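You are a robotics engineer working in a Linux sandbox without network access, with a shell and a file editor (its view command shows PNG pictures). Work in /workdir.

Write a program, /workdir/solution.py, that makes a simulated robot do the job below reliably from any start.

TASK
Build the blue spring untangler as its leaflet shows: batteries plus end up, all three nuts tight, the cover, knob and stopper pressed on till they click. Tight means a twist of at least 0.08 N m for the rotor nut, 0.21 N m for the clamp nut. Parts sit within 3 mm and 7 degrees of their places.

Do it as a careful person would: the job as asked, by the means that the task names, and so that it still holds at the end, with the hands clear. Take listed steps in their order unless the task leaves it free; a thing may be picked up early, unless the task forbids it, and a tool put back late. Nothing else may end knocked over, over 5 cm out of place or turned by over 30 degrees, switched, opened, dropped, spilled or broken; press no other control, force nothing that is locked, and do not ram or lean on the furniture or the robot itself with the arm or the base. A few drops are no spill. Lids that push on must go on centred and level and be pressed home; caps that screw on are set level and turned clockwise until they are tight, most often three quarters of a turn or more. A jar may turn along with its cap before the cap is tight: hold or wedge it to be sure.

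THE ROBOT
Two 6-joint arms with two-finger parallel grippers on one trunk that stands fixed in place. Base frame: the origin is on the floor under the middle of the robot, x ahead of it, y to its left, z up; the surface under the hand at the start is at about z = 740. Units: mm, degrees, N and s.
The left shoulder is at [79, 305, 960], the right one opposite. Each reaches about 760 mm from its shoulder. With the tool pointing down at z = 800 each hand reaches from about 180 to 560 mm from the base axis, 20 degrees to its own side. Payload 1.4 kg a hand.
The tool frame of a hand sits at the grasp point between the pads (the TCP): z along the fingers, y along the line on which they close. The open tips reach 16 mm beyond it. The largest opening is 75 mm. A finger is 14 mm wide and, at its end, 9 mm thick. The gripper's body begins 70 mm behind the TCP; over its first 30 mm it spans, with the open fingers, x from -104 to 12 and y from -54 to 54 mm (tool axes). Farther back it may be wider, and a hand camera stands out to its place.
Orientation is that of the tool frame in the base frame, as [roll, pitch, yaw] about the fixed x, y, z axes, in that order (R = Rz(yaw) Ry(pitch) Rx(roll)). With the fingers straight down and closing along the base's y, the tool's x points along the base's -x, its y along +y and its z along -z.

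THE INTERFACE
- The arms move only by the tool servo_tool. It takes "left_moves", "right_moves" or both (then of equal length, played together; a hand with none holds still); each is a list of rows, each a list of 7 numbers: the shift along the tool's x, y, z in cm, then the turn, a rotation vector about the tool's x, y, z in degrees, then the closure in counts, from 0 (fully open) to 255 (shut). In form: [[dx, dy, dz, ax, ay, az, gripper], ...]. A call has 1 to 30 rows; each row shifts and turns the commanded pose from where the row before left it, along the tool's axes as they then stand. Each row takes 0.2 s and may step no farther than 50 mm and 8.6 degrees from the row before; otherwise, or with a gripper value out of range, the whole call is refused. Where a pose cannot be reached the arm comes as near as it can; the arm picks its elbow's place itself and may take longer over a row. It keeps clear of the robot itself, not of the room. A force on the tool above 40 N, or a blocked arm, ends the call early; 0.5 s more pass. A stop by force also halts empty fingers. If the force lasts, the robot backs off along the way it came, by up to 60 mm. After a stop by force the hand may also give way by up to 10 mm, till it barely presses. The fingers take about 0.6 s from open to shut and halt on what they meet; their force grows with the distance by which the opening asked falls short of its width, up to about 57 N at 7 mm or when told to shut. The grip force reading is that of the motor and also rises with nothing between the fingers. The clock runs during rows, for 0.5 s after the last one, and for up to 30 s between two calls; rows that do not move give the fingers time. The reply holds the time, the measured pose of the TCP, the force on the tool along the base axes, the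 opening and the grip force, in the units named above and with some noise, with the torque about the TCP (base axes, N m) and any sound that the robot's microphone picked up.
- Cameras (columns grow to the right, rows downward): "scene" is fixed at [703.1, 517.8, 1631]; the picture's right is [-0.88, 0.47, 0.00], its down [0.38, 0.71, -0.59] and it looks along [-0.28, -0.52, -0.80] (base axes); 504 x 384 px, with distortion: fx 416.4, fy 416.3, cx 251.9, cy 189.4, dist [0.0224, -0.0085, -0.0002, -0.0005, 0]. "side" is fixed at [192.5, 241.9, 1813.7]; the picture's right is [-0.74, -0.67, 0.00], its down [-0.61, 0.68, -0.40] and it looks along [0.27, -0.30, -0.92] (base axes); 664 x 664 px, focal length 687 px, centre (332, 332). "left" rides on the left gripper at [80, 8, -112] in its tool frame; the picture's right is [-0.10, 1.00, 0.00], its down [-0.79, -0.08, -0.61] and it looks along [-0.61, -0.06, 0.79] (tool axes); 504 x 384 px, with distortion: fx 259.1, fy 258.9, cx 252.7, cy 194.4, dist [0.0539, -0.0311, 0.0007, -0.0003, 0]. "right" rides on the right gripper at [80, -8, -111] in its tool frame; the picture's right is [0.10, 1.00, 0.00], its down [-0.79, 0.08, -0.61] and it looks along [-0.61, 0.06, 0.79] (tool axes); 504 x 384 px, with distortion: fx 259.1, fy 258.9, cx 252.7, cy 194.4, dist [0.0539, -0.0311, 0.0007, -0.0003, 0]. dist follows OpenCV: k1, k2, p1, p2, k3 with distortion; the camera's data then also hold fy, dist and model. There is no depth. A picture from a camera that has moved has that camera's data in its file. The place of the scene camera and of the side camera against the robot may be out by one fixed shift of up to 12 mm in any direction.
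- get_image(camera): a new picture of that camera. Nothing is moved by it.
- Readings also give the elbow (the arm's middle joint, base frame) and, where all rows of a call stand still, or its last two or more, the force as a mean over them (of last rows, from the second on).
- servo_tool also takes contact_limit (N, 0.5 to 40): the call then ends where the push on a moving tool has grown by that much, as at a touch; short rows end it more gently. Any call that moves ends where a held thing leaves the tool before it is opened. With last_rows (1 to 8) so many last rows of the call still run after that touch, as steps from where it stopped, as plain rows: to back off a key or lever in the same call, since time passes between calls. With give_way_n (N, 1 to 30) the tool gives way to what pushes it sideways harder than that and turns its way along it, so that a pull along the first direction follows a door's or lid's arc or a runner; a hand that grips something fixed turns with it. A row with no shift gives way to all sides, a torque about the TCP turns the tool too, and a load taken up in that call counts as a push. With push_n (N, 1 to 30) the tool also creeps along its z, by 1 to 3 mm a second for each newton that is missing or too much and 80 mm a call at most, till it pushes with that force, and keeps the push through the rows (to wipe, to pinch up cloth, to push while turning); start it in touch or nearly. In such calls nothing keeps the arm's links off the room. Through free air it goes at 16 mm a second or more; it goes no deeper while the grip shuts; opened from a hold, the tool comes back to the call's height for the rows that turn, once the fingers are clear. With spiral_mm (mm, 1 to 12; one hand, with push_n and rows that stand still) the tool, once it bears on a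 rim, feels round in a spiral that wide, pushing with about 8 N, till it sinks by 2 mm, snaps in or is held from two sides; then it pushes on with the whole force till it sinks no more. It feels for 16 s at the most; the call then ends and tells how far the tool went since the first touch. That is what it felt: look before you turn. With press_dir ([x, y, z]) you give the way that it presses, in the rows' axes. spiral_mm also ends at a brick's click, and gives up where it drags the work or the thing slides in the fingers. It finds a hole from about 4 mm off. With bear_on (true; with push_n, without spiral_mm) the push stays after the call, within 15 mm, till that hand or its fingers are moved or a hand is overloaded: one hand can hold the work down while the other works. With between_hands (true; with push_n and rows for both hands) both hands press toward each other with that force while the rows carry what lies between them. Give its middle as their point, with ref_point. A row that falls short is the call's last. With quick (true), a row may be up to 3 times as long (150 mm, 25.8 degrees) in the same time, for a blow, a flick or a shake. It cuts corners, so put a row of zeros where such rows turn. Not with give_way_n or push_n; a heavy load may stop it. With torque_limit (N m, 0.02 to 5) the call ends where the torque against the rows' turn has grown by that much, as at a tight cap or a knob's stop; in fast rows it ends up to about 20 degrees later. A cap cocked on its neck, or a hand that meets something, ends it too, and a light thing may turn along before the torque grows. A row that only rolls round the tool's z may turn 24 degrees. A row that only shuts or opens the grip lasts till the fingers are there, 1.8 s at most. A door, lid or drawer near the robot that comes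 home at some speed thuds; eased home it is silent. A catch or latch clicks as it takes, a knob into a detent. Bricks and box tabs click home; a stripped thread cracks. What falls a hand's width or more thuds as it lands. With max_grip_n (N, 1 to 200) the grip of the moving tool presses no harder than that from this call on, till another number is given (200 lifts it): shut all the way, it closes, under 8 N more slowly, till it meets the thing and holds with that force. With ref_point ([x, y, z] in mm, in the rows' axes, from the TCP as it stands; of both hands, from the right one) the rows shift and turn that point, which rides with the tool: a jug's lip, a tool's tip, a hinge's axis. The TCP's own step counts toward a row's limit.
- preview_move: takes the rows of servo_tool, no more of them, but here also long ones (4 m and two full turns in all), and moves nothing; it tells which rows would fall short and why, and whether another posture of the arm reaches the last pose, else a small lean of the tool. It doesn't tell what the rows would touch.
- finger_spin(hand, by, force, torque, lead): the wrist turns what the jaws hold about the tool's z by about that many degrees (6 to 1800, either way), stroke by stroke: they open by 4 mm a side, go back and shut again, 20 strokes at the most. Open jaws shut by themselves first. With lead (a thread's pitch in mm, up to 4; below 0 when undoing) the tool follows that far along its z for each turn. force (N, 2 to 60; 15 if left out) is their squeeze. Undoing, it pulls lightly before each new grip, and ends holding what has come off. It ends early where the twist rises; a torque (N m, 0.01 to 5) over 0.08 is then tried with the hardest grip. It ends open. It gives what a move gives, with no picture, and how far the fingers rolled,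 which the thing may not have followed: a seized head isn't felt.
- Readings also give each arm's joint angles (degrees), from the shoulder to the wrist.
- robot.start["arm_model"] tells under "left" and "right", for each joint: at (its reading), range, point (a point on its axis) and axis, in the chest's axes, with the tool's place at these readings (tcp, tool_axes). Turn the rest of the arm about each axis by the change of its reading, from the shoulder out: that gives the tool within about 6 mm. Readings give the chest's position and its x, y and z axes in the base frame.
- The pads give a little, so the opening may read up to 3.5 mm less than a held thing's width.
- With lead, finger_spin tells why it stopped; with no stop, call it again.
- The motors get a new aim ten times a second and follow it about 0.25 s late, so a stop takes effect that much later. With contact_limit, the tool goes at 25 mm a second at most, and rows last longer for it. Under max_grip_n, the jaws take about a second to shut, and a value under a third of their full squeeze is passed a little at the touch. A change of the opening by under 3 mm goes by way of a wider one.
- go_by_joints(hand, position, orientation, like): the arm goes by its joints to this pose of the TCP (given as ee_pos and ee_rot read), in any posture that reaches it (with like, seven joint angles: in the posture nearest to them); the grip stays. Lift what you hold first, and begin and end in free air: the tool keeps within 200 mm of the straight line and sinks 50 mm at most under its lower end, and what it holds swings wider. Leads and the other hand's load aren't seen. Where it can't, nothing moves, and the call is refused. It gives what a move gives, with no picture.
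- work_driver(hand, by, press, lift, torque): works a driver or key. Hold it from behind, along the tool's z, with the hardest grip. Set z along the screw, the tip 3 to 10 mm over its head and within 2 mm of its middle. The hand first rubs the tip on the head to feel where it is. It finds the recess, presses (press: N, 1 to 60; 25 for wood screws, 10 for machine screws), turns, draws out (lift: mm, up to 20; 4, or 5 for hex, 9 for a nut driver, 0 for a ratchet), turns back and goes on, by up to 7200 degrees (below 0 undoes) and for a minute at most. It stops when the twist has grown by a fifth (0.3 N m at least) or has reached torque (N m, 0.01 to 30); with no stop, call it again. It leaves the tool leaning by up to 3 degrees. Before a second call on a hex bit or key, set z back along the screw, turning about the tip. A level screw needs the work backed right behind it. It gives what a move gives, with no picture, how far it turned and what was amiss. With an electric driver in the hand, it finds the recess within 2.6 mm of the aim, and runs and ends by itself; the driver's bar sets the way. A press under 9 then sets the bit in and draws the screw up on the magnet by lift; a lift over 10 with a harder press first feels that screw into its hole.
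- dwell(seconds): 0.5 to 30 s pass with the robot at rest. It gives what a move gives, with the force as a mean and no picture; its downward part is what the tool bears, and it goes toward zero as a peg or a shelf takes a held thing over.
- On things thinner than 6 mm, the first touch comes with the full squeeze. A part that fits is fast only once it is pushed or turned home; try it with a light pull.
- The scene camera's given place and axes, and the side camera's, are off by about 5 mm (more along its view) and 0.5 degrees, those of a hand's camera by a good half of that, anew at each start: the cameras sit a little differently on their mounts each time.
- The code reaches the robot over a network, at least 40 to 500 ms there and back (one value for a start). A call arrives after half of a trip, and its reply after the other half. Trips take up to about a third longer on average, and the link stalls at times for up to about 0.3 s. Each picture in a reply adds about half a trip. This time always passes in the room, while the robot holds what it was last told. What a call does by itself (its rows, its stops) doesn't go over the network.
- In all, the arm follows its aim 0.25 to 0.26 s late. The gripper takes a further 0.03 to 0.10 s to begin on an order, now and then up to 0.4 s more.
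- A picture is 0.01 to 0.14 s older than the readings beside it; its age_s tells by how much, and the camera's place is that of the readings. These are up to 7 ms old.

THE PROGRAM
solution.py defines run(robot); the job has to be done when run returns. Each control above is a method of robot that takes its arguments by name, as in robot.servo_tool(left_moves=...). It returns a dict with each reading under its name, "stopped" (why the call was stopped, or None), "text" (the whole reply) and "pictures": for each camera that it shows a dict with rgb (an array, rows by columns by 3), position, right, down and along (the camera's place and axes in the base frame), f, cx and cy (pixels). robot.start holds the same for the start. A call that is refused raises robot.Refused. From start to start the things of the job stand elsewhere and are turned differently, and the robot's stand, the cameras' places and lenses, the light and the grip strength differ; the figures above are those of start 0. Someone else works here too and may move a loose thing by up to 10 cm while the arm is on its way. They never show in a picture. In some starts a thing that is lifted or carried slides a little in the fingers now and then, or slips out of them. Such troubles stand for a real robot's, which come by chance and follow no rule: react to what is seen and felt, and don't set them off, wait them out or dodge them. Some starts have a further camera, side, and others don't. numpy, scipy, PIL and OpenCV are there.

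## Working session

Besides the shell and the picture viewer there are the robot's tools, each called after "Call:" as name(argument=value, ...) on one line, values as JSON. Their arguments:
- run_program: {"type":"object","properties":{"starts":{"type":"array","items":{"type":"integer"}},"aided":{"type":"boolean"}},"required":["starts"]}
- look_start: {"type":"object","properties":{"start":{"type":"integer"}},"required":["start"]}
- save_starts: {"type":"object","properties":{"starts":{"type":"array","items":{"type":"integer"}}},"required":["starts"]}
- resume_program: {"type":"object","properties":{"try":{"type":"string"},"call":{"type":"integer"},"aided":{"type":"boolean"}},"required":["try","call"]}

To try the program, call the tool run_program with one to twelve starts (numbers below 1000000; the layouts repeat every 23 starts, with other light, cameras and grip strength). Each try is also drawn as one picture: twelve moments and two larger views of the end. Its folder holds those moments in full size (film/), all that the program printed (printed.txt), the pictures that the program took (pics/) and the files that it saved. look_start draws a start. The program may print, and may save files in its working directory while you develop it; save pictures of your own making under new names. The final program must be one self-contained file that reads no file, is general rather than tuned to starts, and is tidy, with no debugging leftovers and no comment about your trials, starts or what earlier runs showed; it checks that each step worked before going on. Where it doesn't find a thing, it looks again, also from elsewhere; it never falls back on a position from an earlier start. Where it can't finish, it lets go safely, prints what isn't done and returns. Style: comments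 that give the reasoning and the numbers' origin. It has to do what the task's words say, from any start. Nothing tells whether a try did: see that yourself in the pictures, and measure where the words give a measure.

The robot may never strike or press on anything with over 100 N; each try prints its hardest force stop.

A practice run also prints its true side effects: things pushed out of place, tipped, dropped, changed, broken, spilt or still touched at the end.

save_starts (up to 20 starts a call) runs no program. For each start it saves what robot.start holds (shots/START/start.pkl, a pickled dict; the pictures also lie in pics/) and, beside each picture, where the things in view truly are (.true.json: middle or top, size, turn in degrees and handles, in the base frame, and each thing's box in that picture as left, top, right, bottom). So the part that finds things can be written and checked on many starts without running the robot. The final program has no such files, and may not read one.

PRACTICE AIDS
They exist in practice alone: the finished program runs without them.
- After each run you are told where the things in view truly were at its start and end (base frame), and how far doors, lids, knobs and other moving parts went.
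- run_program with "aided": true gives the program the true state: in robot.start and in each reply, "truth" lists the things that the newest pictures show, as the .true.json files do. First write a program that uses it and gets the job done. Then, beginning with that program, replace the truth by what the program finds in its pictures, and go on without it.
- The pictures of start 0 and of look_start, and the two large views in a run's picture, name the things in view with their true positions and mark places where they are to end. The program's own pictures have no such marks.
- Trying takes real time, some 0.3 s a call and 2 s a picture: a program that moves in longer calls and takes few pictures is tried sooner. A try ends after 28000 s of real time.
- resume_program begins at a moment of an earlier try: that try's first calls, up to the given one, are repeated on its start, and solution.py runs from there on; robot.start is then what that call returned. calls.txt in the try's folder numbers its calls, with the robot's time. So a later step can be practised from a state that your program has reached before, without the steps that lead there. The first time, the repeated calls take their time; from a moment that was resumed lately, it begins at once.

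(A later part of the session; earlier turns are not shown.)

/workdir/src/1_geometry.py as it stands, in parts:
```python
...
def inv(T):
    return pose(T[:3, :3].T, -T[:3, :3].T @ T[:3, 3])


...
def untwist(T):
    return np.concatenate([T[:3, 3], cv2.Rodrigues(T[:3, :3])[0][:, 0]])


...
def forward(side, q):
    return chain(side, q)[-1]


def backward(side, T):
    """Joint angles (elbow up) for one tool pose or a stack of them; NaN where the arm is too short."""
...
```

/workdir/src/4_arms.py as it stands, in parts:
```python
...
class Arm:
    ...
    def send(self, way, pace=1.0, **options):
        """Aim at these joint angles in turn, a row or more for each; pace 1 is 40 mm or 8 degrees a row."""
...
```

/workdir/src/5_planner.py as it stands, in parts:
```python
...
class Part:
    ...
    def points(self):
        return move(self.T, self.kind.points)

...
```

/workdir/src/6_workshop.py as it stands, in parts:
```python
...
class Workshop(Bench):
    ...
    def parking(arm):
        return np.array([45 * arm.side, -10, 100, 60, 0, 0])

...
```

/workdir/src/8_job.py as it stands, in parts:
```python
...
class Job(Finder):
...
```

```bash
cd /workdir && cat src/7_finding.py
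```

```text
# ---------------------------------------------------------------- finding the parts

def ramp(x, none, full):
    return np.clip((x - none) / (full - none), 0, 1)


def colours(rgb, grey, table):
    """How well each pixel fits each of the kit's colours, from 0 to 1; the masks show grey fingers and the table.

    Logarithms of red and blue over green don't change with the light. Hues and least strengths are those
    measured on the parts; wood has hue -45 and strength 0.3. Where the table shines it is as grey as a part,
    so a grey part must also stand out from the table round it.
    """
    def split(picture):
        log = np.log(picture + np.float32(10))
        return log[..., ::2] - log[..., 1:2], log.mean(2)

    bare = np.where(table[..., None], rgb, np.median(rgb[table], 0).astype(np.uint8))[::4, ::4]
    tint, light = split(cv2.GaussianBlur(rgb.astype(np.float32), (0, 0), 0.7))
    usual_tint, usual_light = split(cv2.resize(cv2.medianBlur(bare.copy(), 37), rgb.shape[1::-1]))
    light, odd, tint = light - usual_light, norm(tint - usual_tint), tint - np.median(tint[grey], 0)
    hue, strength = np.degrees(np.arctan2(tint[..., 1], tint[..., 0])), norm(tint)
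    paint = {name: ramp(np.abs(wrap(hue - middle)), 1.6 * wide, wide) * ramp(strength, 0.6 * least, least)
             for name, middle, wide, least in (('red', -6, 17, 0.6), ('green', -142, 25, 0.4), ('yellow', -74, 13, 0.7),
                                               ('purple', 63, 25, 0.35), ('wood', -48, 25, 0.18))}
    steel = ramp(strength, 0.3, 0.2) * ramp(tint[..., 0] - tint[..., 1], 0.3, 0.15) * ramp(np.hypot(light / 0.35, odd / 0.17), 0.5, 1)
    return dict(paint, steel=steel, dark=steel * ramp(light, 0.3, 0), light=steel * ramp(light, -0.2, 0.2))


def headings(kind, rest, step):
    """The turns about the vertical that give a part in this rest another look."""
    if lean(rest) % 170 > 10:
        return range(0, 180 if kind is PEG else 360, step)
    return range(0, 360 // kind.fold, step) if kind.fold % 6 else [0]


class Finder(Workshop):
    """Finds parts by their colour and outline in one picture, and proves them by their edges in several.

    A part seen clearly scores over 0.7; shadows, sheen and parts taken for other parts stay under 0.6.
    """

    GRID = np.dstack(np.meshgrid(np.arange(*AREA[:2], 2.0), np.arange(*AREA[2:], 2.0), [15.0]))
    SURE, WORTH_A_LOOK = 0.66, 0.42

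    def prepare(self, view):
        """Give a picture what the finder needs: the camera's place in the base's frame, and the colours."""
        view.place, to_camera = inv(self.belief.base()) @ view.T, inv(view.T)
        view.hidden = view.outline(union([arm.mesh() for arm in self.arms] + [SLAB]).at(to_camera), 4)
        grey = view.outline(fingers(view.arm.width).at(to_camera @ view.arm.tool().T)) > 0
        P = move(inv(view.place), self.GRID)
        view.grid = view.pixel(P)
        view.near = (P[..., 2] > 50) & (norm(P) < 520) & view.free(view.grid.reshape(-1, 2)).reshape(P.shape[:2])
        table = np.zeros_like(view.hidden)
        table[tuple(view.grid[view.near].astype(int).T[::-1])] = 1
        table = cv2.dilate(table, np.ones((5, 5))) > view.outline(union([BASE, LEAFLET.at(self.leaflet)]).at(inv(view.place)))
        view.paint = colours(view.rgb, grey, table | (table.sum() < 100))
        return view

    def stage(self, views):
        """Note in each picture what is known to stand in it, and mark the pixels where that might pass for a part.

        The base's blue and the tray pass for none (0), the plate only for light ones (1), the rest for any (2).
        """
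        meshes = [BASE, FURNITURE, LEAFLET.at(self.leaflet)] + [part.kind.mesh.at(part.T) for part in self.parts]
        marks = [2 * (BASE.tone < 1), 2 * (FURNITURE.V[FURNITURE.F, 0].max(1) > TRAY[1]), 2]
        marks += [2 - (part.kind is PLATE) for part in self.parts]
        scenery, marks = union(meshes), np.concatenate([np.full(len(mesh.F), mark) for mesh, mark in zip(meshes, marks)])
        for view in views:
            seen = scenery.at(inv(view.place))
            view.scene, view.marks = Scene(seen), 2 * view.hidden + view.outline(seen, 2, marks)

    @staticmethod
    def unexplained(view, kind):
        """The paint of this kind's colour, where nothing that is known accounts for it."""
        return np.float32(np.where(view.marks > (kind.colour not in ('light', 'steel')), 0.15, view.paint[kind.colour]))

    def find_leaflet(self, views):
        """Its foot is where wood gives way to paper; it stands within 25 mm and 5 degrees of its usual place."""
        poses = np.array([LEAFLET_PLACE @ shift(x, 0, 0) @ Rz(yaw) for x in range(-26, 27, 2) for yaw in np.arange(-5, 5.1, 0.5)])
        foot, score = np.arange(-180, 181, 8.0)[:, None] * [0, 1, 0, 0] + [0, 0, 0, 1], np.zeros(len(poses))
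        for view in views:
            before, on = (view.pixel(np.einsum('nij,kj->nki', inv(view.place) @ poses, foot + offset)[..., :3])
                          for offset in ([-3, 0, 0, 0], [1.2, 0, 3, 0]))
            free = view.free(on.reshape(-1, 2)).reshape(len(poses), -1).all(0)
            score += ((sample(view.paint['wood'], before) * sample(view.paint['light'], on))[:, free]).sum(1)
        self.leaflet = poses[np.argmax(score)]

    def patches(self, view, kind):
        """Unexplained patches of the kind's colour and about its size: how promising each is, and its cell of the grid."""
        flat, size = sample(self.unexplained(view, kind), view.grid), (kind.radius + kind.height / 2) / 6
        blob = (cv2.GaussianBlur(flat, (0, 0), size) - cv2.GaussianBlur(flat, (0, 0), 2.2 * size)) * view.near
        peaks = np.argwhere((blob > 0.12) & (blob == cv2.dilate(blob, np.ones((int(3 * size) | 1,) * 2))))
        return sorted(((blob[cell] - norm(self.GRID[cell] - view.place[:3, 3]) / 1500, cell) for cell in map(tuple, peaks)))[-4:]

    @staticmethod
    def match(view, paint, kind, rest, pixel, floor):
        """How well the outline of a part that lies so fits the paint near this pixel, and its pose where it does best."""
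        def lying(pixel):
            ray = view.rays(pixel)[0] @ view.place[:3, :3].T
            at = view.place[:3, 3] + ray * (floor + move(rest, kind.middle)[2] - view.place[2, 3]) / min(ray[2], -0.1)
            return shift(*at[:2], floor) @ rest

        mask = view.outline(kind.mesh.at(inv(view.place) @ lying(pixel)), values=2 - kind.painted(rest))
        u, v, w, h = cv2.boundingRect(mask)
        if min(w, h) < 3 or not (mask == 1).any():
            return 0, rest
        mask, reach = np.pad(mask[v:v + h, u:u + w], 3), 4 + max(w, h) // 3
        inside, ring = mask == 1, cv2.dilate(mask, np.ones((7, 7))) * (mask == 0) > 0
        window = cv2.getRectSubPix(paint, (w + 6 + 2 * reach, h + 6 + 2 * reach), (u + (w - 1) / 2, v + (h - 1) / 2))
        score = cv2.matchTemplate(window, np.float32(inside / inside.sum() - 0.8 * ring / ring.sum()), cv2.TM_CCORR)
        _, best, _, offset = cv2.minMaxLoc(score)
        return best, lying(pixel + offset - reach)

    @staticmethod
    def showing(view, part):
        """The share of the part's painted faces that is in sight, and how much of that has the right colour."""
        kind, T = part.kind, inv(view.place) @ part.T
        P = move(T, kind.middle + (kind.points[::1 + len(kind.points) // 80] - kind.middle) * 0.85)
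        if P[:, 2].min() < 30 or norm(P[0]) > 520:
            return 0, 0
        face, far = Scene(kind.mesh.at(T)).cast(P)
        painted = (face >= 0) & kind.painted(part.T)[face]
        clear = painted & view.free(view.pixel(P)) & (view.scene.cast(P)[1] > far - 0.01)
        return (clear.sum() / painted.sum(), sample(view.paint[kind.colour], view.pixel(P[clear])[None]).mean()) if clear.any() else (0, 0)

    def verify(self, kind, T, views, reach=0):
        """Move a part to where its edges fit all these views best; with reach (px), from farther off.

        Returns the evidence, which grows with the edges found and so tells like poses apart, the score, and the part.
        """
        belief, middle, seen = Belief('part', 'camera'), shift(*move(T, kind.middle)), []
        belief.reset('part', middle, spread((5, 5, 4 if len(views) > 1 else 1), (0.7, 0.7, 8)))

        def predict():
            return belief['camera'].inv() @ belief['part'] @ (inv(middle) @ T)

        for view in views:
            belief.reset('camera', view.place, spread(1.5, 0.35))
            expected, doubt = predict().T, belief.doubt(predict())
            start = best_shift(view, kind.mesh, expected, reach, view.scene) if reach else None
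            fit = Fit(view, kind.mesh, expected, doubt, view.scene, start, step=2.0)
            seen.append((fit.proof * min(self.showing(view, Part(kind, view.place @ fit.T))[1] + 0.4, 1), fit.count))
            if fit.share > 0.5:
                belief.learn(predict, fit, doubt)
        score, count = np.array(seen).T
        # standing is by far the likeliest way to lie
        return ((score - 0.45 - 0.06 * (lean(T) > 10)) @ count, score @ count ** 0.5 / (np.sum(count ** 0.5) + 1),
                Part(kind, belief.value['part'] @ inv(middle) @ T))

    def prove(self, kind, view, cell, views):
        """The score and the pose of a part of this kind at this cell of a view, by it and the three nearest other views."""
        def best(trials, count):
            return sorted(trials, key=lambda trial: -trial[0])[:count]

        paint, P = self.unexplained(view, kind), move(inv(view.place), self.GRID[cell])
        floor = max(move(view.place, P * min(view.scene.cast(P[None])[1][0], 2))[2], 0)
        matches = [max((self.match(view, paint, kind, Rz(yaw) @ rest, view.grid[cell], floor) for yaw in headings(kind, rest, 30)),
                       key=lambda match: match[0]) for rest in kind.rests]
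        least = max(0.25, max(score for score, _ in matches) - 0.2)
        trials = [self.verify(kind, T, [view], 6) for score, T in matches if score > least and floor < HOUSING + 30]
        trials = [trial for trial in best(trials, 2) if trial[1] > 0.35]
        if not trials:
            return 0, None
        for _, _, part in list(trials):
            middle = shift(*part.middle())
            trials += [self.verify(kind, middle @ Rz(yaw) @ inv(middle) @ part.T, [view])
                       for yaw in headings(kind, part.T, 18 if lean(part.T) % 170 < 10 else 180)[1:]]
        part = best(trials, 1)[0][2]
        others = [other for other in sorted(views, key=lambda other: norm(other.place[:3, 3] - part.middle()))
                  if other is not view and self.showing(other, part)[0] > 0.7][:3]
        return best([self.verify(kind, part.T, [view] + others, 5) for _, _, part in best(trials, 4)], 1)[0][1:]

    def ground(self, part):
        """Set the part down exactly on what is under it, if it rests nearly so; whether it could be there at all."""
        kind, P = part.kind, np.vstack([self.FIXED] + [other.points() for other in self.parts if other is not part])
        P = P[norm(P[:, :2] - part.middle()[:2]) < 70]
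        rest = max(kind.rests, key=lambda rest: rest[2, :3] @ part.T[2, :3])
        turn = part.T[:3, :3] @ rest[:3, :3].T
        if lean(turn) < 4:
            level = shift(*part.middle()[:2], 0) @ Rz(bearing(turn[:, 0])) @ rest
            low, under = part.points()[:, 2].min(), cKDTree(part.points()[:, :2]).query(P[:, :2])[0] < 1.5
            floors = np.r_[0, P[under & (P[:, 2] < low + 5), 2]]
            part.T = up(floors.max()) @ level if floors.max() > low - 6 else part.T
        inner = move(part.T, kind.middle + (kind.points - kind.middle) * 0.7)
        return not len(P) or np.mean(cKDTree(P).query(inner)[0] < 2) < 0.15

    def find(self, fresh, views):
        """Add the missing parts that the fresh views show, the most promising first; returns the doubtful ones."""
        self.stage(views)
        patches = [(*patch, kind, view) for view in fresh for kind in self.missing() for patch in self.patches(view, kind)]
        doubtful = []
        for _, cell, kind, view in sorted(patches, key=lambda patch: -patch[0]):
            if kind in self.missing() and view.marks[tuple(view.grid[cell].astype(int)[::-1])] < 2:
                score, part = self.prove(kind, view, cell, views)
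                if score > self.SURE and self.ground(part):
                    self.parts.append(part)
                    self.stage(views)
                elif score > self.WORTH_A_LOOK:
                    doubtful.append((score, part))
        for part in self.parts:
            if not part.fitted:
                self.ground(part)
        return doubtful

    def visit(self, points, elevations, distances, views):
        """A picture of these points (base's frame), from a side that the views don't show, by the arm better placed."""
        points, best = move(self.belief.base(), points), (np.inf, None, None)
        sights = [points.mean(0) - view.T[:3, 3] for view in views]
        for arm in sorted(self.arms, key=lambda arm: norm(points.mean(0) - shoulder(arm.side))):
            cost, q = self.vantage(arm, points, elevations, distances, [x for x in sights if norm(x) < 380], worst=best[0])
            best = best if q is None else (cost, q, arm)
        _, q, arm = best
        if arm is None:
            raise Setback('there is no place to look from')
        arm.opening = 75
        self.travel(arm, q)
        view = arm.view()
        self.see_base(view)
        return self.prepare(view)

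    def search(self, views, near=None):
        """Look about until no part is missing: closely at doubtful things, else where one is likeliest to be yet.

        That is where little has been seen, and near the place where one went missing.
        """
        cells, fresh, doubtful, looked = self.GRID[2::5, 2::5].reshape(-1, 3), views, [], []
        hope = 1.0 * (cKDTree(move(inv(self.belief.base()), self.obstacles(parts=[]))).query(cells)[0] > 14) * (cells[:, 0] < 205)
        hope[(cells[:, 0] > self.leaflet[0, 3]) & (np.abs(cells[:, 1] - self.leaflet[1, 3]) < 200)] = 0
        if near is not None:
            hope = 0.02 * hope + np.exp(-(norm(cells[:, :2] - near[:2]) / 90) ** 2)
        for turn in range(36):
            doubtful += self.find(fresh, views)
            if not self.missing():
                return
            for view in fresh:
                P = move(inv(view.place), cells)
                seen = view.near[2::5, 2::5].ravel().copy()
                seen[seen] = view.scene.cast(P[seen])[1] > 0.98
                hope *= 1 - 0.85 * seen * ramp(norm(P), 520, 330)
            doubtful = sorted(((score, part) for score, part in doubtful if part.kind in self.missing() and self.ground(part)
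                               and sum(norm(part.middle() - point) < 20 for point in looked) < 2), key=lambda x: -x[0])
            if doubtful and (doubtful[0][0] > 0.52 or turn % 3 == 2):
                part = doubtful.pop(0)[1]
                points, distances = part.points()[::12], (180, 230, 290)
            else:
                heap = cv2.GaussianBlur(hope.reshape(self.GRID[2::5, 2::5].shape[:2]), (0, 0), 4, borderType=cv2.BORDER_CONSTANT)
                close = norm(cells - cells[np.argmax(heap)]) < 75
                points = cells[close][np.argsort(-hope[close])[:60:2]]
                distances, hope = (250, 310, 370), hope * np.where(close, 0.6, 1)
            looked.append(points.mean(0))
            fresh = [self.visit(points, (60, 45, 75), distances, views)]
            views = views + fresh
        raise Hopeless('not to be found: ' + ', '.join(kind.name for kind in self.missing()))

    def inspect(self, part):
        """Find a loose part anew in close pictures from two sides, and any that these show to have left their places."""
        views = []
        for elevations in ((55, 40), (35, 50)):
            views.append(self.visit(part.points()[::12], elevations, (170, 220, 280, 340), views))
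        self.stage(views)
        for other in list(self.parts):
            colour = [share for sight, share in (self.showing(view, other) for view in views) if sight > 0.8]
            if other is part or not other.fitted and colour and max(colour) < 0.15:
                self.parts.remove(other)
        self.search(views, part.middle())
        return min((other for other in self.parts if other.kind is part.kind and not other.fitted),
                   key=lambda other: norm(other.middle() - part.middle()))

    def survey(self):
        self.find_base()
        views = [view for arm in self.arms for view in self.calibrate(arm, self.prepare)]
        self.find_leaflet(views)
        self.search(views)
```

```bash
cd /workdir && cat src/8_job.py dev/hooks.py dev/run1.py build.sh lg.sh
```

```text
# ---------------------------------------------------------------- the job

class Job(Finder):
    def take(self, part, carry):
        arm = carry.arm
        part.T = inv(self.belief.base()) @ carry.start
        self.attend(part, (2.5, 2.5, 0.6), np.array([0.5, 0.5, 2]))

        def goal():
            return self.anchor().T @ carry.reach

        arm.opening, arm.sag, arm.heard = carry.opening, np.zeros(6), ''
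        self.travel(arm, arm.joints(up(RISE) @ goal()), arm.joints(goal()), within=4)
        for height in (18, 0, 0):
            if not self.look(arm):
                raise Setback(f'the {part.kind.name} is not where it was')
            if arm.miss(arm.joints(up(height) @ goal()), 0.9) > 1.9:
                arm.glide(up(height) @ goal(), 2.5 if height else 1.4, upright=0.4 if height else 0.9)
        arm.grip(0, 30)
        if not -4.5 < arm.width - carry.width < 2.5:
            arm.grip(carry.opening)
            raise Setback(f'the fingers did not close right on the {part.kind.name}')
        # the pads centre and square the part; along them it stays as it was
        off = untwist(inv(arm.tool().T) @ goal()) * [1, 0, 1, 0, 1, 0]
        self.holder, self.offset, self.held_width = arm, inv(carry.G), arm.width
        self.belief.reset('part', twist(off), spread((1.5, 0.4, 1.5), (1, 2, 1)))
        arm.glide(up(RISE) @ arm.tool().T, 5)
        self.look(arm)

    def bringing(self, T):
        """The tool pose that puts the held part at T in the base's frame."""
        return self.world(T) @ inv(self.anchor().T) @ self.holder.tool().T

    def carry_over(self, T, height):
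        arm = self.holder
        self.travel(arm, arm.joints(up(height) @ self.bringing(T)), arm.joints(self.bringing(T)), within=4)
        self.belief.blur('part', spread((1, 0.1, 1), (0.2, 1.5, 0.2)))

    def watch(self, T, height):
        """Send the other arm to where it sees the held part go down from this height to T."""
        arm, watcher = self.holder, self.other(self.holder)
        low = self.focus.kind.points[self.focus.kind.points[:, 2] < 20][::5]
        points = move(self.world(up(height) @ T), low)
        postures = [arm.joints(up(z) @ self.bringing(T)) for z in (height, 0, RISE)]
        ray = points.mean(0) - arm.camera(postures[0]).T[:3, 3]
        q = self.vantage(watcher, points, (25, 15, 38), (200, 240, 290, 350), [ray * [1, 1, 0]], postures)[1]
        if q is not None:
            watcher.opening = 75
            self.travel(watcher, q)

    def align(self, T, within):
        """Bring the held part to T by what both cameras show."""
        arm, kind = self.holder, self.focus.kind
        for attempt in range(4):
            if not any([self.look(self.other(arm)), self.look(arm)]):
                raise Setback(f'the {kind.name} is not to be made out in the hand')
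            error = untwist(inv(T) @ self.placed())
            tilt, rim = math.degrees(norm(error[3:5])), abs(error[5]) * kind.radius * (kind.fold in (1, 2))
            if max(norm(error[:2]), abs(error[2]) / 3, tilt, rim * 2) < within * (1 + attempt / 4):
                return
            arm.glide(self.bringing(T), within)

    def height(self, seat):
        return self.placed()[2, 3] - seat[2, 3]

    def bear(self, T, forces, radii=0.0):
        self.holder.bear(self.bringing(T), self.world(T)[:3, 3], forces, radii)

    def insert(self, step, seat):
        """Down into the seat; for a part that clicks or screws, only as far as it goes by itself."""
        arm = self.holder
        under = self.obstacles(self.focus)
        under = under[norm(under[:, :2] - self.world(seat)[:2, 3]) < step.kind.radius - 2]
        clear = under[:, 2].max() - self.world(seat)[2, 3] + 6
        hover, catch = step.depth + 6, up(step.depth - 1) @ seat
        top = max(RISE, clear + 5)
        self.carry_over(seat, top)
        self.watch(seat, hover)
        if clear > hover + 3:
            self.align(up(top) @ seat, 2)
        else:
            self.look(arm)
        caught = step.depth - min(3, 0.55 * step.depth)
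        for attempt in range(4):
            arm.glide(self.bringing(up(hover) @ seat), 2, 5)
            self.align(up(hover) @ seat, 1.5)
            self.bear(catch, np.r_[np.linspace(0, 2.2, 10), [2.2] * 4], 1.5 * np.sin(np.linspace(0, math.pi, 14)))
            if self.height(seat) > caught:
                self.bear(catch, np.interp(range(54), [0, 30, 48], [0.8, 1.2, 2.5]), np.interp(range(54), [0, 30, 50], [1, 5, 0]))
            if self.height(seat) < caught or step.torque and attempt:
                if step.torque:
                    return self.bear(up(self.height(seat)) @ seat, [2, 3, 4, 4, 4, 4])
                self.bear(seat, [0.5, 1, 1.5, 2, 2, 2])
                if self.height(seat) > 1.5 and not step.click:
                    self.bear(seat, [4] * 18, 3 * np.sin(np.linspace(0, math.pi, 18)))
                if self.height(seat) < 1.5 or step.click:
                    return
        raise Setback(f'the {step.kind.name} does not go in')

    def press(self, seat):
        """Harder and harder, until the click."""
        arm = self.holder
        for force in (4, 7, 10, 14, 18, 22):
            if arm.heard:
                return
            self.bear(seat, [force - 2, force - 1, force, force, force])
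        if not arm.heard:
            raise Setback(f'the {self.focus.kind.name} does not click')

    def let_go(self, opening):
        arm = self.holder
        arm.sag = np.zeros(6)
        arm.send([arm.q])
        self.placed()
        self.attend(self.focus, (1.2, 1.2, 2), np.array([2, 2, 3]))
        arm.grip(opening)
        arm.glide(up(RISE) @ arm.tool().T, 5, 6)

    def set_down(self, T, opening):
        arm = self.holder
        self.carry_over(T, RISE)
        self.look(arm)
        arm.glide(up(6) @ self.bringing(T), 2)
        self.bear(T, [0.5, 1, 1, 1])
        self.let_go(opening)

    def screw(self, step):
        arm, G, opening, first, last = self.wrench(step)
        part, seat = step.part, self.seat(step)
        turns = np.linspace(first, last, (first - last) // 6 + 1)

        def way():
            return arm.joints(self.world(shift(*self.placed()[:3, 3])) @ Rz(turns) @ G)

        self.attend(part, (0.7, 0.7, 2), np.array([1, 1, 15]))
        arm.opening, arm.sag = opening, np.zeros(6)
        start = self.world(shift(*part.T[:3, 3])) @ Rz(first) @ G
        self.travel(arm, arm.joints(up(RISE) @ start), arm.joints(start), within=4)
        self.look(arm)
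        arm.glide(self.world(shift(*self.placed()[:3, 3])) @ Rz(first) @ G, 1.5, upright=0.9)
        low = 0
        for stroke in range(30):
            arm.grip(0, 10)
            push = arm.sag + arm.straining([0, 0, -1.5], self.anchor().T[:3, 3])
            arm.send(list(way()[1:] + push) + [way()[-1] + push] * 3)
            self.felt(arm, seat)
            arm.grip(opening)
            self.attend(part, (0.5, 0.5, 1), np.array([1, 1, 15]))
            back = way()[::-1]
            arm.settle(back[-1], 2, arm.shaken(back, [1.4] * (len(back) - 1)), upright=0.9)
            self.look(self.other(arm))
            self.look(arm)
            low = low + 1 if self.height(seat) < 0.8 else 0
            if low == 4:
                break
        arm.glide(up(RISE) @ arm.tool().T, 5, 6)

    def seated(self, step, seat):
        """Whether pictures from both hands show the part in its place."""
        seen = [self.look(arm) for arm in self.arms]
        error = untwist(inv(seat) @ self.placed())
        turned = abs(wrap(math.degrees(error[5]), 360 / step.kind.fold)) if step.kind.fold in (1, 2) else 0
        return any(seen) and norm(error[:2]) < 3.5 and abs(error[2]) < 2.5 and lean(self.placed()) < 5 and turned < 7

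    def shift_aside(self, part, carry):
        if carry is None:
            raise Setback(f'no grip on the {part.kind.name}')
        end = inv(self.belief.base()) @ carry.end
        self.take(part, carry)
        self.set_down(end, carry.release)

    def advance(self, step):
        """One carry on the way to this step."""
        part = self.inspect(min((part for part in self.parts if part.kind is step.kind and not part.fitted),
                                key=lambda part: lean(part.T)))
        other, carry, final = self.plan(part, step)
        if not final:
            return self.shift_aside(other, carry)
        seat = inv(self.belief.base()) @ carry.end
        self.take(part, carry)
        self.insert(step, seat)
        if step.click:
            self.press(seat)
        self.let_go(carry.release)
        if step.torque:
            step.part = part
            self.screw(step)
        if not self.seated(step, seat):
            raise Setback(f'the {part.kind.name} does not sit right')
        part.T = shift(*part.T[:2, 3], seat[2, 3]) @ Rz(bearing(part.T[:, 0]))
        part.fitted, step.part, self.focus = True, part, None

    def recover(self):
        """Get the hands clear and empty, and give up the part in focus for lost."""
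        part, arm = self.focus, self.holder
        if arm and arm.width > self.held_width - 3:
            arm.glide(up(RISE) @ arm.tool().T, 5)
            G, obstacles = inv(self.anchor().T) @ arm.tool().T, self.obstacles(part)
            rest = max(part.kind.rests, key=lambda rest: rest[2, :3] @ self.placed()[2, :3])
            poses = np.array([self.world(spot) @ Rz(yaw) @ rest for spot in self.spots(part, obstacles) for yaw in range(0, 360, 15)])
            site = Site(arm, part.kind, poses, G[None], np.array([arm.width]), obstacles)
            k = np.argmin(site.cost)
            self.set_down(inv(self.belief.base()) @ poses[k], min(arm.width + 14, 75))
        self.holder = self.focus = None
        for arm in self.arms:
            if arm.tool().T[2, 3] < TABLE + 190:
                arm.glide(up(RISE) @ arm.tool().T, 8)
        if part and part in self.parts:
            self.parts.remove(part)
            self.search([], part.middle())

    def build(self):
        self.survey()
        for _ in range(4):
            part = self.hemmed_in()
            if part:
                part = self.inspect(part)
                self.shift_aside(part, self.aside(part, self.obstacles(part)))
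        for step in self.steps:
            self.do(step)
        for arm in self.arms:
            self.park(arm)

    def do(self, step):
        for attempt in range(6):
            try:
                self.advance(step)
            except Setback as setback:
                print(f'{step.kind.name}: {setback}')
                self.recover()
            if step.part:
                return
        raise Hopeless(f'the {step.kind.name} would not go in')


# ================================================================ development only
import pickle, time, os, traceback, sys
np.set_printoptions(precision=1, suppress=True, linewidth=200)
LOG = open('log.txt', 'a', buffering=1)
STATE = dict(calls=0, pics=0, job=None, t=0, depth=0, truth={})
def log(*a): print(f"{STATE['calls']:4d} {STATE['t']:5.0f}s" + ' ' * STATE['depth'], *a, file=LOG)
def six(x): return np.r_[x[:3], np.degrees(x[3:])]
def where(T): return f"{T[:3, 3]} lean {lean(T):.1f} yaw {bearing(T[:, 0]):.1f}"
class Spy:
    def __init__(s, robot): s.r, s.start, s.Refused = robot, robot.start, robot.Refused
    def __getattr__(s, name):
        def call(**k):
            try: r = getattr(s.r, name)(**k)
            except s.r.Refused as e:
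                log('REFUSED', name, e); raise
            STATE['calls'] += 1; STATE['t'] = r.get('time_s', STATE['t']); STATE['pics'] += name == 'get_image'
            if name == 'get_image': STATE['seen'] = r.get('truth')
            keys = set(k for k in r)
            extra = [l for l in r['text'].split('\n') if l.split(':')[0] not in keys and l.strip() and name != 'get_image']
            if extra or r.get('stopped'): log('  text:', r.get('stopped'), extra)
            if STATE['t'] > STATE.get('limit', 1e9): raise TimeoutError('time limit')
            for k2 in r:
                if k2 not in s.start and 'mean' not in k2 and k2 not in ('truth', 'taken') and 'allow' not in k2: log('  key:', k2, r[k2])
            return r
        return call
def overlay(view, mesh, T, others, name, k=3):
    uv = view.pixel(move(T, mesh.V)); lo = np.clip(uv.min(0) - 25, 0, view.size - 30).astype(int); hi = np.clip(uv.max(0) + 25, lo + 30, view.size).astype(int)
    k = int(np.clip(520 // (hi - lo).max(), 1, 5))
    im = cv2.resize((255 * (view.rgb[lo[1]:hi[1], lo[0]:hi[0]] / 255.) ** .7).astype('uint8'), None, fx=k, fy=k, interpolation=cv2.INTER_CUBIC)[..., ::-1].copy()
    e = Edges(view, mesh, T, others, 2.5)
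    for (u, v), o in zip(view.pixel(move(T, e.P)) - lo, e.sign == 0): cv2.circle(im, (int(((u + .5) * k - .5) * 16), int(((v + .5) * k - .5) * 16)), 11, (0, 255, 0) if o else (0, 0, 255), -1, cv2.LINE_AA, 4)
    os.makedirs('fits', exist_ok=True); cv2.imwrite(f'fits/{name}.jpg', im[::-1, ::-1], [cv2.IMWRITE_JPEG_QUALITY, 92])
_observe = Workshop.observe
def observe(self, view, mesh, anchor, others, *a, **k):
    before = (view.arm.camera(view.q).inv() @ anchor()); sd = six(np.sqrt(np.diag(self.belief.doubt(before)))); scene = Scene(union(others).at(inv(view.arm.camera(view.q).T)))
    fit = _observe(self, view, mesh, anchor, others, *a, **k)
    name = 'base' if len(mesh.V) > 600 else 'fingers' if mesh.tone[0] < 0 else 'part'
    if fit.count:
        log(f"  {view.arm.hand[0]} {name} {'ok ' if fit.good else 'BAD'} sh {fit.share:.2f} pr {fit.proof:.2f} n {fit.count} d {norm(fit.T[:3, 3]):.0f} dx {six(untwist(inv(before.T) @ fit.T))} sd {sd}" + (f" -> {where(self.placed())}" + told(self, self.focus) if name == 'part' else ''))
        if name == 'part' or not fit.good or STATE['pics'] < 10: overlay(view, mesh, fit.T, scene, f"{STATE['calls']:04d}_{name}")
    if name != 'fingers':
        with open('views.pkl', 'ab') as f: pickle.dump((STATE['calls'], STATE['pics'], view.arm.hand, name, fit.good, inv(self.belief.base()) @ view.T, self.focus and (self.focus.kind.name, self.focus.T, bool(self.holder)), view.arm.width, view.q), f)
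    return fit
Workshop.observe = observe
def traced(cls, name, after=None):
    f = getattr(cls, name)
    def g(self, *a, **k):
        d = [x.kind.name if hasattr(x, 'kind') else x.hand if isinstance(x, Arm) else round(float(x), 1) if np.isscalar(x) and not isinstance(x, str) else '' for x in a]
        if not after: log(name, *d)
        STATE['depth'] += 1
        try: r = f(self, *a, **k)
        finally: STATE['depth'] -= 1
        if after: log(name, *d, after(self, r, *a))
        return r
    setattr(cls, name, g)
def carry_text(c):
    if c is None: return 'NONE'
    T = c.start @ c.G; U = c.end @ c.G; f = lambda T: f"{bearing(-T[:3, 0]):.0f}/{math.degrees(math.asin(-T[2, 0])):.0f}"
    return f"{c.arm.hand} cost {c.cost:.0f} {f(T)}>{f(U)} open {c.opening:.0f}/{c.release:.0f} tcp {c.G[:3, 3]}"
for n in ('inspect', 'take', 'insert', 'align', 'press', 'let_go', 'watch', 'calibrate', 'screw', 'survey', 'recover', 'set_down', 'check', 'search', 'do', 'seated', 'shift_aside'):
    if hasattr(Job, n): traced(Job, n)
traced(Job, 'plan', lambda s, r, *a: f"{r[0].kind.name} {carry_text(r[1])} final {r[2]} cpu {time.process_time():.0f}")
for n in ('bear',): traced(Job, n, lambda s, r, *a: f"{where(s.placed())} w {s.holder.width} F {s.holder.reply[s.holder.hand + '_wrist_force']}")
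traced(Job, 'travel', lambda s, r, arm, q, *a: f"{q} miss {arm.miss(q):.1f}")
traced(Job, 'park', lambda *a: '')
traced(Arm, 'grip', lambda s, r, *a: f"w {s.width} force {s.reply[s.hand + '_grasp_force']}")
_settle = Arm.settle
def settle(self, q, *a, **k):
    c = STATE['calls']; _settle(self, q, *a, **k); log(f"  settle calls {STATE['calls'] - c} miss {self.miss(q):.1f} sag {np.round(self.sag * 10)}")
Arm.settle = settle
KN = {'battery cell': CELL, 'beater peg': PEG, 'spacer ring': SPACER, 'beater rotor': ROTOR, 'untangler drum': DRUM, 'outlet chute': SLIDE, 'spring cup': BIN, 'drum plate': PLATE, 'feed hopper': HOPPER, 'battery cover': COVER, 'speed knob': DIAL, 'rotor nut': ROTOR_NUT, 'clamp nut': CLAMP_NUT}
KINDS_BY_NAME = {k.name: k for k in (*KN.values(), STOPPER)}
def true_pose(t):
    k = KN[t['name']]; R = Rz(t['yaw'] + (0 if k is CLAMP_NUT else 90))
    if t['tilt'] > 10: return shift(*t['centre'][:2], 740) @ R @ k.rests[1]
    return shift(*t['centre'][:2], t['foot_top_z'][0]) @ R
def true_base(B): return shift(535.4 if B[0, 3] < 560 else 585.4, round((B[1, 3] - 54.5) / 50) * 50 + 54.5, 740)
def told(job, part):
    seen = [t for t in STATE.get('seen') or [] if KN.get(t['name']) is part.kind]
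    if not seen: return ''
    TB = inv(true_base(job.belief.base())); t = min(seen, key=lambda t: norm(move(TB, t['centre']) - part.middle()))
    return f" | err {part.middle() - move(TB, t['centre'])} true tilt {t['tilt']} yaw {wrap(t['yaw'] + 90):.0f}"
_prepare = Finder.prepare
def prepare(self, v):
    with open('survey.pkl', 'ab') as f: pickle.dump((STATE['pics'], v.arm.hand, inv(self.belief.base()) @ v.T, v.arm.tool().T, v.T, self.belief.base()), f)
    return _prepare(self, v)
Finder.prepare = prepare
_prove = Finder.prove
def prove(self, *a):
    score, part = _prove(self, *a)
    if score > .42: log(f'  prove {part.kind.name} {score:.2f} {where(part.T)}' + told(self, part))
    return score, part
Finder.prove = prove
def felt(self, arm, seat):
    r, h = arm.reply, arm.hand; lag = backward(arm.side, arm.aim) - arm.q; x = untwist(arm.aim @ inv(forward(arm.side, arm.q)))
    log(f"  felt w {arm.width} grip {r[h + '_grasp_force']} F {r[h + '_wrist_force']} tq {r[h + '_ft_torque']} lag {np.round(lag * 100)} turn {math.degrees(x[5]):.2f} z {self.height(seat):.1f}")
Job.felt = felt
class Saver(pickle.Pickler):
    def persistent_id(s, o):
        if isinstance(o, Spy): return 'robot'
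        if isinstance(o, Kind): return o.name
        if isinstance(o, type) and o.__name__ in globals() and globals()[o.__name__] is o and o.__module__ == Job.__module__: return 'class ' + o.__name__
def save(job, tag):
    with open(f"state_{STATE['calls']:04d}_{tag}.pkl", 'wb') as f: Saver(f).dump((job, STATE['calls']))
def load(path, robot):
    class Loader(pickle.Unpickler):
        def persistent_load(s, p): return robot if p == 'robot' else globals()[p[6:]] if p.startswith('class ') else KINDS_BY_NAME[p]
    job, STATE['calls'] = Loader(open(path, 'rb')).load(); return job
def run(robot):
    robot = Spy(robot); job = Job(robot); STATE['limit'] = 2500; fails = []
    do, recover = job.do, job.recover
    def do2(step):
        del job.do, job.recover; save(job, step.kind.name.replace(' ', '_')); job.do, job.recover = do2, recover2
        log('STEP', step.kind.name, f'cpu {time.process_time():.0f}'); do(step)
    def recover2():
        log('SETBACK', sys.exc_info()[1]); fails.append(1)
        if len(fails) > 3: raise Hopeless('too many')
        recover()
    job.do, job.recover = do2, recover2
    try: job.build()
    except Exception as e:
        log(traceback.format_exc()[-900:]); print(repr(e))
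    del job.do, job.recover; save(job, 'end')
    print('cpu', time.process_time(), STATE['calls'], STATE['pics'])
#!/bin/sh
# ./build.sh [dev files...]
cd /workdir; cat src/*.py "$@" > solution.py; python3 -c "import ast;ast.parse(open('solution.py').read())"
#!/bin/sh
# lg.sh run from to [extra grep -v]
awk -v a=$2 -v b=$3 '$1+0>=a && $1+0<=b || $1+0==0' runs/$1/log.txt | grep -v "base ok\|fingers ok\|stops so far\|~~~\|^    \|${4:-zzzz}" | sed -e 's/sd \[[^]]*\]//' -e 's/  */ /g' | cut -c1-190
```

View /workdir/start0/pics/000_side.png

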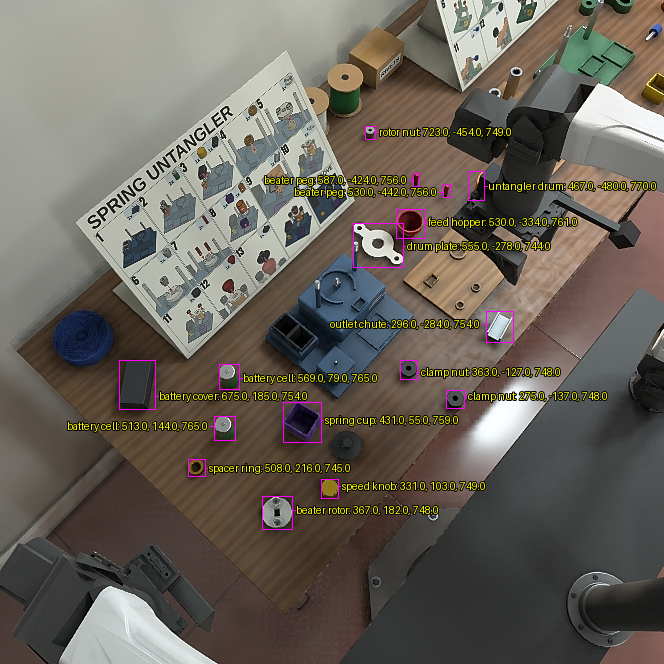

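```bash
cd /workdir && ls runs/012_start37 | head -40; ./lg.sh 012_start37 0 2000 "settle\|prove" | tail -70
```

```text
calls.txt
film
film.png
fits
log.txt
pics
printed.txt
solution.py
state_0022_battery.pkl
state_0054_battery.pkl
state_0083_speed_knob.pkl
state_0117_battery_cover.pkl
state_0154_spacer.pkl
state_0184_rotor.pkl
state_0190_end.pkl
survey.pkl
views.pkl
 132 342s travel left [ 8.6 26.9 111.7 -1. -6.3 -9. ] miss 1.3
 132 342s watch 13.1
 133 345s travel right [49.9 59.8 50.8 14.1 18. 59.2] miss 5.8
 133 345s align 2.0
 134 345s r part ok sh 0.93 pr 0.86 n 106 d 275 dx [ 0.8 -0.3 -0.2 -0.3 -0.4 0.1] -> [ 3. 104.9 79.4] lean 1.0 yaw -179.9 | err [ 0.5 0.2 -0.9] true tilt 1 yaw 1
 135 345s l part ok sh 0.93 pr 0.80 n 206 d 150 dx [-0.1 -0. -0.2 0. 0.5 0.1] -> [ 2.6 104.1 80.3] lean 0.7 yaw -179.8 | err [ 0. -0.5 -0.1] true tilt 1 yaw 1
 137 349s r part ok sh 0.92 pr 0.85 n 106 d 272 dx [-0. -0. 0. -0.1 -0.1 -0. ] -> [ 2.4 101.9 78.9] lean 0.7 yaw 179.9 | err [ 1. 0.4 -1.5] true tilt 1 yaw 0
 138 349s l part ok sh 0.89 pr 0.77 n 205 d 150 dx [-0. 0. -0.1 0.1 0.1 0.1] -> [ 2.3 101.3 79.8] lean 0.6 yaw 179.8 | err [ 0.8 -0.2 -0.6] true tilt 1 yaw 0
 139 354s align 1.5
 140 354s r part ok sh 0.85 pr 0.77 n 66 d 286 dx [ 0.1 -0.9 0.5 -0. -0.1 0. ] -> [ 6.3 103.2 50.2] lean 0.4 yaw 180.0 | err [ 0.6 -0.3 -1.1] true tilt 0 yaw 0
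 141 354s l part ok sh 0.95 pr 0.84 n 205 d 150 dx [ 0.1 0. -0.1 0. 0.1 0.1] -> [ 5.9 103.2 50.8] lean 0.3 yaw -180.0 | err [ 0.3 -0.4 -0.5] true tilt 0 yaw 0
 143 358s r part ok sh 0.92 pr 0.79 n 73 d 287 dx [ 0.1 0.4 -0. -0. -0. -0. ] -> [ 3.5 102.8 47.1] lean 0.2 yaw 180.0 | err [ 1. 1.3 -1.2] true tilt 1 yaw 0
 144 358s l part ok sh 0.95 pr 0.83 n 206 d 150 dx [ 0.1 0. -0.1 -0. 0.1 0. ] -> [ 3.4 101.7 48. ] lean 0.2 yaw 179.9 | err [ 0.8 0.2 -0.3] true tilt 1 yaw 0
 145 363s bear [ 4.5 102.4 40.7] lean 0.1 yaw 180.0 w 39.1 F [2.2, 0.5, -0.6]
 147 376s bear [ 4.4 102.4 37.1] lean 0.2 yaw 179.8 w 39.1 F [-1.6, -0.9, -0.1]
 148 378s bear [ 5.1 102.2 36.3] lean 0.1 yaw 179.9 w 39.1 F [0.4, -0.2, 2.3]
 148 378s press 
 149 380s key: heard snap
 149 380s bear [ 4.9 101.9 34.6] lean 0.2 yaw 179.8 w 39.1 F [-1.7, -1.7, 1.7]
 149 380s let_go 55.8
 151 382s grip 55.8 w 55.4 force 0.0
 152 386s seated battery cover 
 153 386s l part ok sh 0.89 pr 0.78 n 246 d 170 dx [-0.9 -0.8 0. 0. 1.8 0. ] -> [ 6.5 102.2 35.4] lean 1.8 yaw 179.8 | err [ 1.4 -0.4 -1. ] true tilt 0 yaw 0
 154 386s r part ok sh 0.98 pr 0.85 n 83 d 293 dx [ 0.6 -0.3 0.8 -0.1 -0.3 -0.1] -> [ 6. 102.3 35.9] lean 1.6 yaw 179.8 | err [ 1. -0.2 -0.5] true tilt 0 yaw 0
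 154 386s STEP spacer cpu 71
 154 386s do spacer
 154 386s inspect spacer
 156 398s park right 
 157 402s travel left [ -2.9 59.8 46. 53.7 -0.1 -27.8] miss 3.7
 159 407s travel left [-5.5 59.2 48.2 51. 12.3 2.3] miss 1.0
 160 407s search 
 160 407s plan spacer spacer spacer left cost 8 -20/25>9/25 open 40/30 tcp [-1.9 0.7 20. ] final True cpu 81
 160 407s take spacer 
 161 417s travel left [ 1.8 62.1 51.1 43.5 -10. -22.4] miss 2.8
 162 417s l part ok sh 0.91 pr 0.87 n 114 d 177 dx [ 2.3 0.1 0.8 -0.2 -0.4 -0. ] -> [88.8 48.8 0.5] lean 0.4 yaw 0.6 | err [ 0.2 -0.7 0.5] true tilt 0 yaw -116
 164 421s l part ok sh 0.97 pr 0.92 n 116 d 161 dx [-0.4 0.3 0.3 -0.1 -0.3 0. ] -> [88.3 49.2 0.7] lean 0.7 yaw 0.6 | err [-0.3 -0.3 0.6] true tilt 0 yaw -116
 167 427s l base BAD sh 0.45 pr 0.41 n 403 d 133 dx [-0.6 -0.4 0.7 -0.3 -0.2 -0.1] 
 167 427s l part ok sh 0.84 pr 0.78 n 58 d 149 dx [-0. -0.8 0.1 0. -0.1 -0.1] -> [88.3 49.2 0.7] lean 0.8 yaw 0.6 | err [-0.4 -0.3 0.7] true tilt 0 yaw -116
 168 430s grip 0.0 30.0 w 22.7 force 27.8
 170 433s l part ok sh 0.92 pr 0.88 n 106 d 150 dx [ 0.6 -0.2 -0.9 -0.1 -0.5 -0. ] -> [89. 49. 44.7] lean 1.5 yaw -0.1 | err [ 0.3 -0.4 0.7] true tilt 0 yaw -117
 170 433s insert spacer 
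 171 440s travel left [-6. 36.9 83.4 36.8 5.2 12. ] miss 1.8
 171 440s watch 24.8
 172 448s travel right [ 46. 33.7 95.7 -11.5 12.1 23.7] miss 4.3
 172 448s align 2.0
 173 448s r part ok sh 0.81 pr 0.78 n 37 d 289 dx [ 0.4 -0.2 -0. -0.1 -0.1 0. ] -> [ 1.7 0.3 101.9] lean 0.2 yaw 30.2 | err [ 1.1 -0.2 -0.2] true tilt 1 yaw -86
 174 448s l part ok sh 0.88 pr 0.85 n 103 d 150 dx [-0.2 0.1 -0.1 -0.1 -0.2 -0. ] -> [ 1.6 0.2 102.4] lean 0.5 yaw 29.9 | err [ 0.9 -0.3 0.4] true tilt 1 yaw -86
 175 453s align 1.5
 176 453s r part ok sh 0.82 pr 0.77 n 38 d 292 dx [ 0.1 0.6 0. -0. 0. 0.1] -> [-1.2 -0.4 80. ] lean 0.2 yaw 30.0 | err [ 0.2 -1.9 -0.1] true tilt 2 yaw -86
 177 453s l part ok sh 0.97 pr 0.94 n 101 d 150 dx [-0.1 -0. -0.1 0. 0.3 0. ] -> [-0.8 0.5 80.2] lean 0.5 yaw 29.9 | err [ 0.6 -1. 0.1] true tilt 2 yaw -86
 178 458s bear [-1.3 -0.7 68.6] lean 0.4 yaw 30.3 w 22.7 F [-3.4, 0.5, -0.1]
 179 461s bear [-1.3 0.4 55.3] lean 0.4 yaw 30.3 w 22.7 F [-1.2, 0.4, 1.0]
 179 461s let_go 29.6
 181 463s grip 29.6 w 29.1 force 0.1
 182 467s seated spacer 
 183 467s l part ok sh 0.92 pr 0.89 n 96 d 177 dx [-0.6 0.7 1.4 -0.8 -1.5 0. ] -> [-1.5 0.1 56.8] lean 1.4 yaw 30.3 | err [-0.3 -0.5 0.7] true tilt 0 yaw -86
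 184 467s r part ok sh 1.00 pr 0.95 n 41 d 300 dx [ 0.7 -0.5 -0.9 0.5 -0.3 -0. ] -> [-0.8 0.1 55.9] lean 1.6 yaw 30.3 | err [ 0.5 -0.4 -0.2] true tilt 0 yaw -86
 184 467s STEP rotor cpu 87
 184 467s do rotor
 184 467s inspect rotor
 185 475s text: stopped in row 21 (left hand): the arm was blocked (hand on something outside); the commanded pose is now the measured one []
 185 475s key: stopped in row 21 (left hand) the arm was blocked (hand on something outside); the commanded pose is now the measured one
 185 475s SETBACK the left arm was stopped: stopped in row 21 (left hand): the arm was blocked (hand on something outside); the commanded pose is now the measured one
 185 475s recover
 190 487s 2
 File "solution.py", line 2054, in g
 File "solution.py", line 1975, in recover
 File "solution.py", line 845, in glide
<run_path>.Setback: the left arm does not get where it is sent
```

```bash
cd /workdir && grep -n "out of reach" -B6 -A3 runs/012_start35/log.txt | cut -c1-330 | head -40
cat > dev/ex5.py <<'E'

import pickle
def run(robot):
    job = Job(robot); L, R = job.arms; rng = np.random.default_rng(1); out = []
    for arm in job.arms: arm.send([np.array([arm.q[0], -10, 100, 60, 0, 0]), job.parking(arm)])
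    for qa in ([-30, 20, 80, 45, 0, 0], [-25, 25, 75, 10, 20, -30], [-35, 5, 105, 50, -20, 50], [-10, 30, 70, 30, 0, 0]):
        L.send([np.array(qa, float)] * 3)
        tree = cKDTree(L.points())
        n = 0
        while n < 30:
            goal = np.array([rng.uniform(10, 70), rng.uniform(10, 65), rng.uniform(45, 110), rng.uniform(-20, 50), rng.uniform(-40, 40), rng.uniform(-90, 90)])
            q0 = backward(-1, R.aim); way = [q0 + (goal - q0) * s for s in np.r_[0.2, 0.35, np.linspace(0.5, 1, 28)]]
            gaps = [tree.query(R.points(q))[0].min() for q in way]
            if min(gaps) > 25 or gaps[2] < 110: continue
            n += 1
            aims = [forward(-1, q) for q in way]
            steps = [untwist(inv(a) @ b) for a, b in zip([R.aim] + aims, aims)]
            try: r = robot.preview_move(right_moves=[np.r_[x[:3] / 10, np.degrees(x[3:])].round(5).tolist() + [0] for x in steps])
            except robot.Refused as e: r = dict(text='refused ' + str(e))
            out.append((L.q.copy(), way, gaps, r['text']))
    pickle.dump(out, open('guard.pkl', 'wb'))
    print(out[0][3])
E
./build.sh dev/ex5.py
```

```text
78-  35    97s     l base ok  sh 0.54 pr 0.50 n 567 d 263 dx [-0.2 -1.4 -1.4  0.2  0.1 -0.1] sd [1.  1.  0.9 0.2 0.2 0.2]
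79-  35    97s     l part ok  sh 0.94 pr 0.88 n 170 d 177 dx [ 0.2 -0.1  0.3 -0.1 -0.3 -0. ] sd [2.3 1.3 1.5 1.2 1.9 1. ] -> [  2.9 198.8  44.7] lean 0.1 yaw 2.5 | err [-1.7  0.3  3.7] true tilt 0 yaw -105
80-  35    97s  insert battery 
81-  36   103s      settle calls 1 miss 0.9 sag [ 0. -4.  1. -2.  2.  1.]
82-  36   103s   travel left   [ 5.  55.7 52.3 65.2 17.5 64.6] miss 0.9
83-  36   103s   watch  38.7
84:  38   112s       key: right hand out of reach, approached as far as the arm can row 1 (row 1: the arm would meet the other arm; short by 24.0 mm and 3.0 degrees)
85-  38   112s    travel right  [ 66.2  65.9  49.9   4.2 -38.4 -76.1] miss 64.7
86-  39   112s     l base ok  sh 0.68 pr 0.61 n 588 d 190 dx [-1.1 -0.2  1.8  0.1 -0.4  0.2] sd [1.5 1.6 1.  0.3 0.3 0.3]
87-  39   112s     l part ok  sh 0.95 pr 0.87 n 97 d 177 dx [-0.3  0.2  0.1  0.2  0.2 -0. ] sd [1.7 0.7 1.1 0.6 1.5 1. ] -> [20.5 99.6 55.1] lean 0.9 yaw 49.8 | err [-0.7 -0.8  1.1] true tilt 1 yaw -58
--
94-  44   122s      settle calls 1 miss 0.7 sag [ 1. -6. -2. -0.  3.  0.]
95-  45   122s      r base ok  sh 0.77 pr 0.65 n 627 d 353 dx [-0.1  0.   0.2  0.1  0.1 -0. ] sd [0.5 0.3 0.3 0.1 0.2 0.2]
96-  45   122s      r part ok  sh 0.84 pr 0.78 n 77 d 359 dx [-0.2 -0.  -0.1 -0.1  0.1  0. ] sd [0.6 0.5 0.5 0.4 0.4 1. ] -> [ 18.5 101.7  47.3] lean 0.2 yaw 50.0 | err [-0.1 -0.8  0.3] true tilt 0 yaw -57
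97-  46   122s      l base ok  sh 0.66 pr 0.58 n 576 d 182 dx [-0.1  0.3  0.1  0.1 -0.1  0.1] sd [0.4 0.4 0.3 0.1 0.1 0.1]
98-  46   122s      l part ok  sh 0.94 pr 0.88 n 101 d 177 dx [ 0.   0.1  0.   0.   0.1 -0. ] sd [0.4 0.2 0.3 0.3 0.4 1. ] -> [ 18.4 101.5  47.3] lean 0.3 yaw 50.1 | err [-0.1 -0.9  0.3] true tilt 0 yaw -57
99-  47   126s   bear    [ 19.8 102.5  36.4] lean 0.4 yaw 50.4 w 24.6 F [-0.2, 0.4, -0.4]
100:  48   127s      key: left hand out of reach, approached as far as the arm can row 2 (row 2: the arm would meet the other arm; short by 4.0 mm and 1.0 degrees)
101-  48   127s   bear   [ 20.1 101.4  31.4] lean 0.2 yaw 50.1 w 24.6 F [4.3, 0.5, -0.3]
102:  49   130s      key: left hand out of reach, approached as far as the arm can row 9 (row 9: the arm would meet the other arm; short by 6.0 mm and 1.0 degrees)
103-  49   130s   bear    [25.2 99.5 44.1] lean 1.3 yaw 49.7 w 24.6 F [-3.1, -0.9, 0.4]
104-  53   140s  SETBACK the left arm does not get where it is sent
105-  53   140s  recover
```

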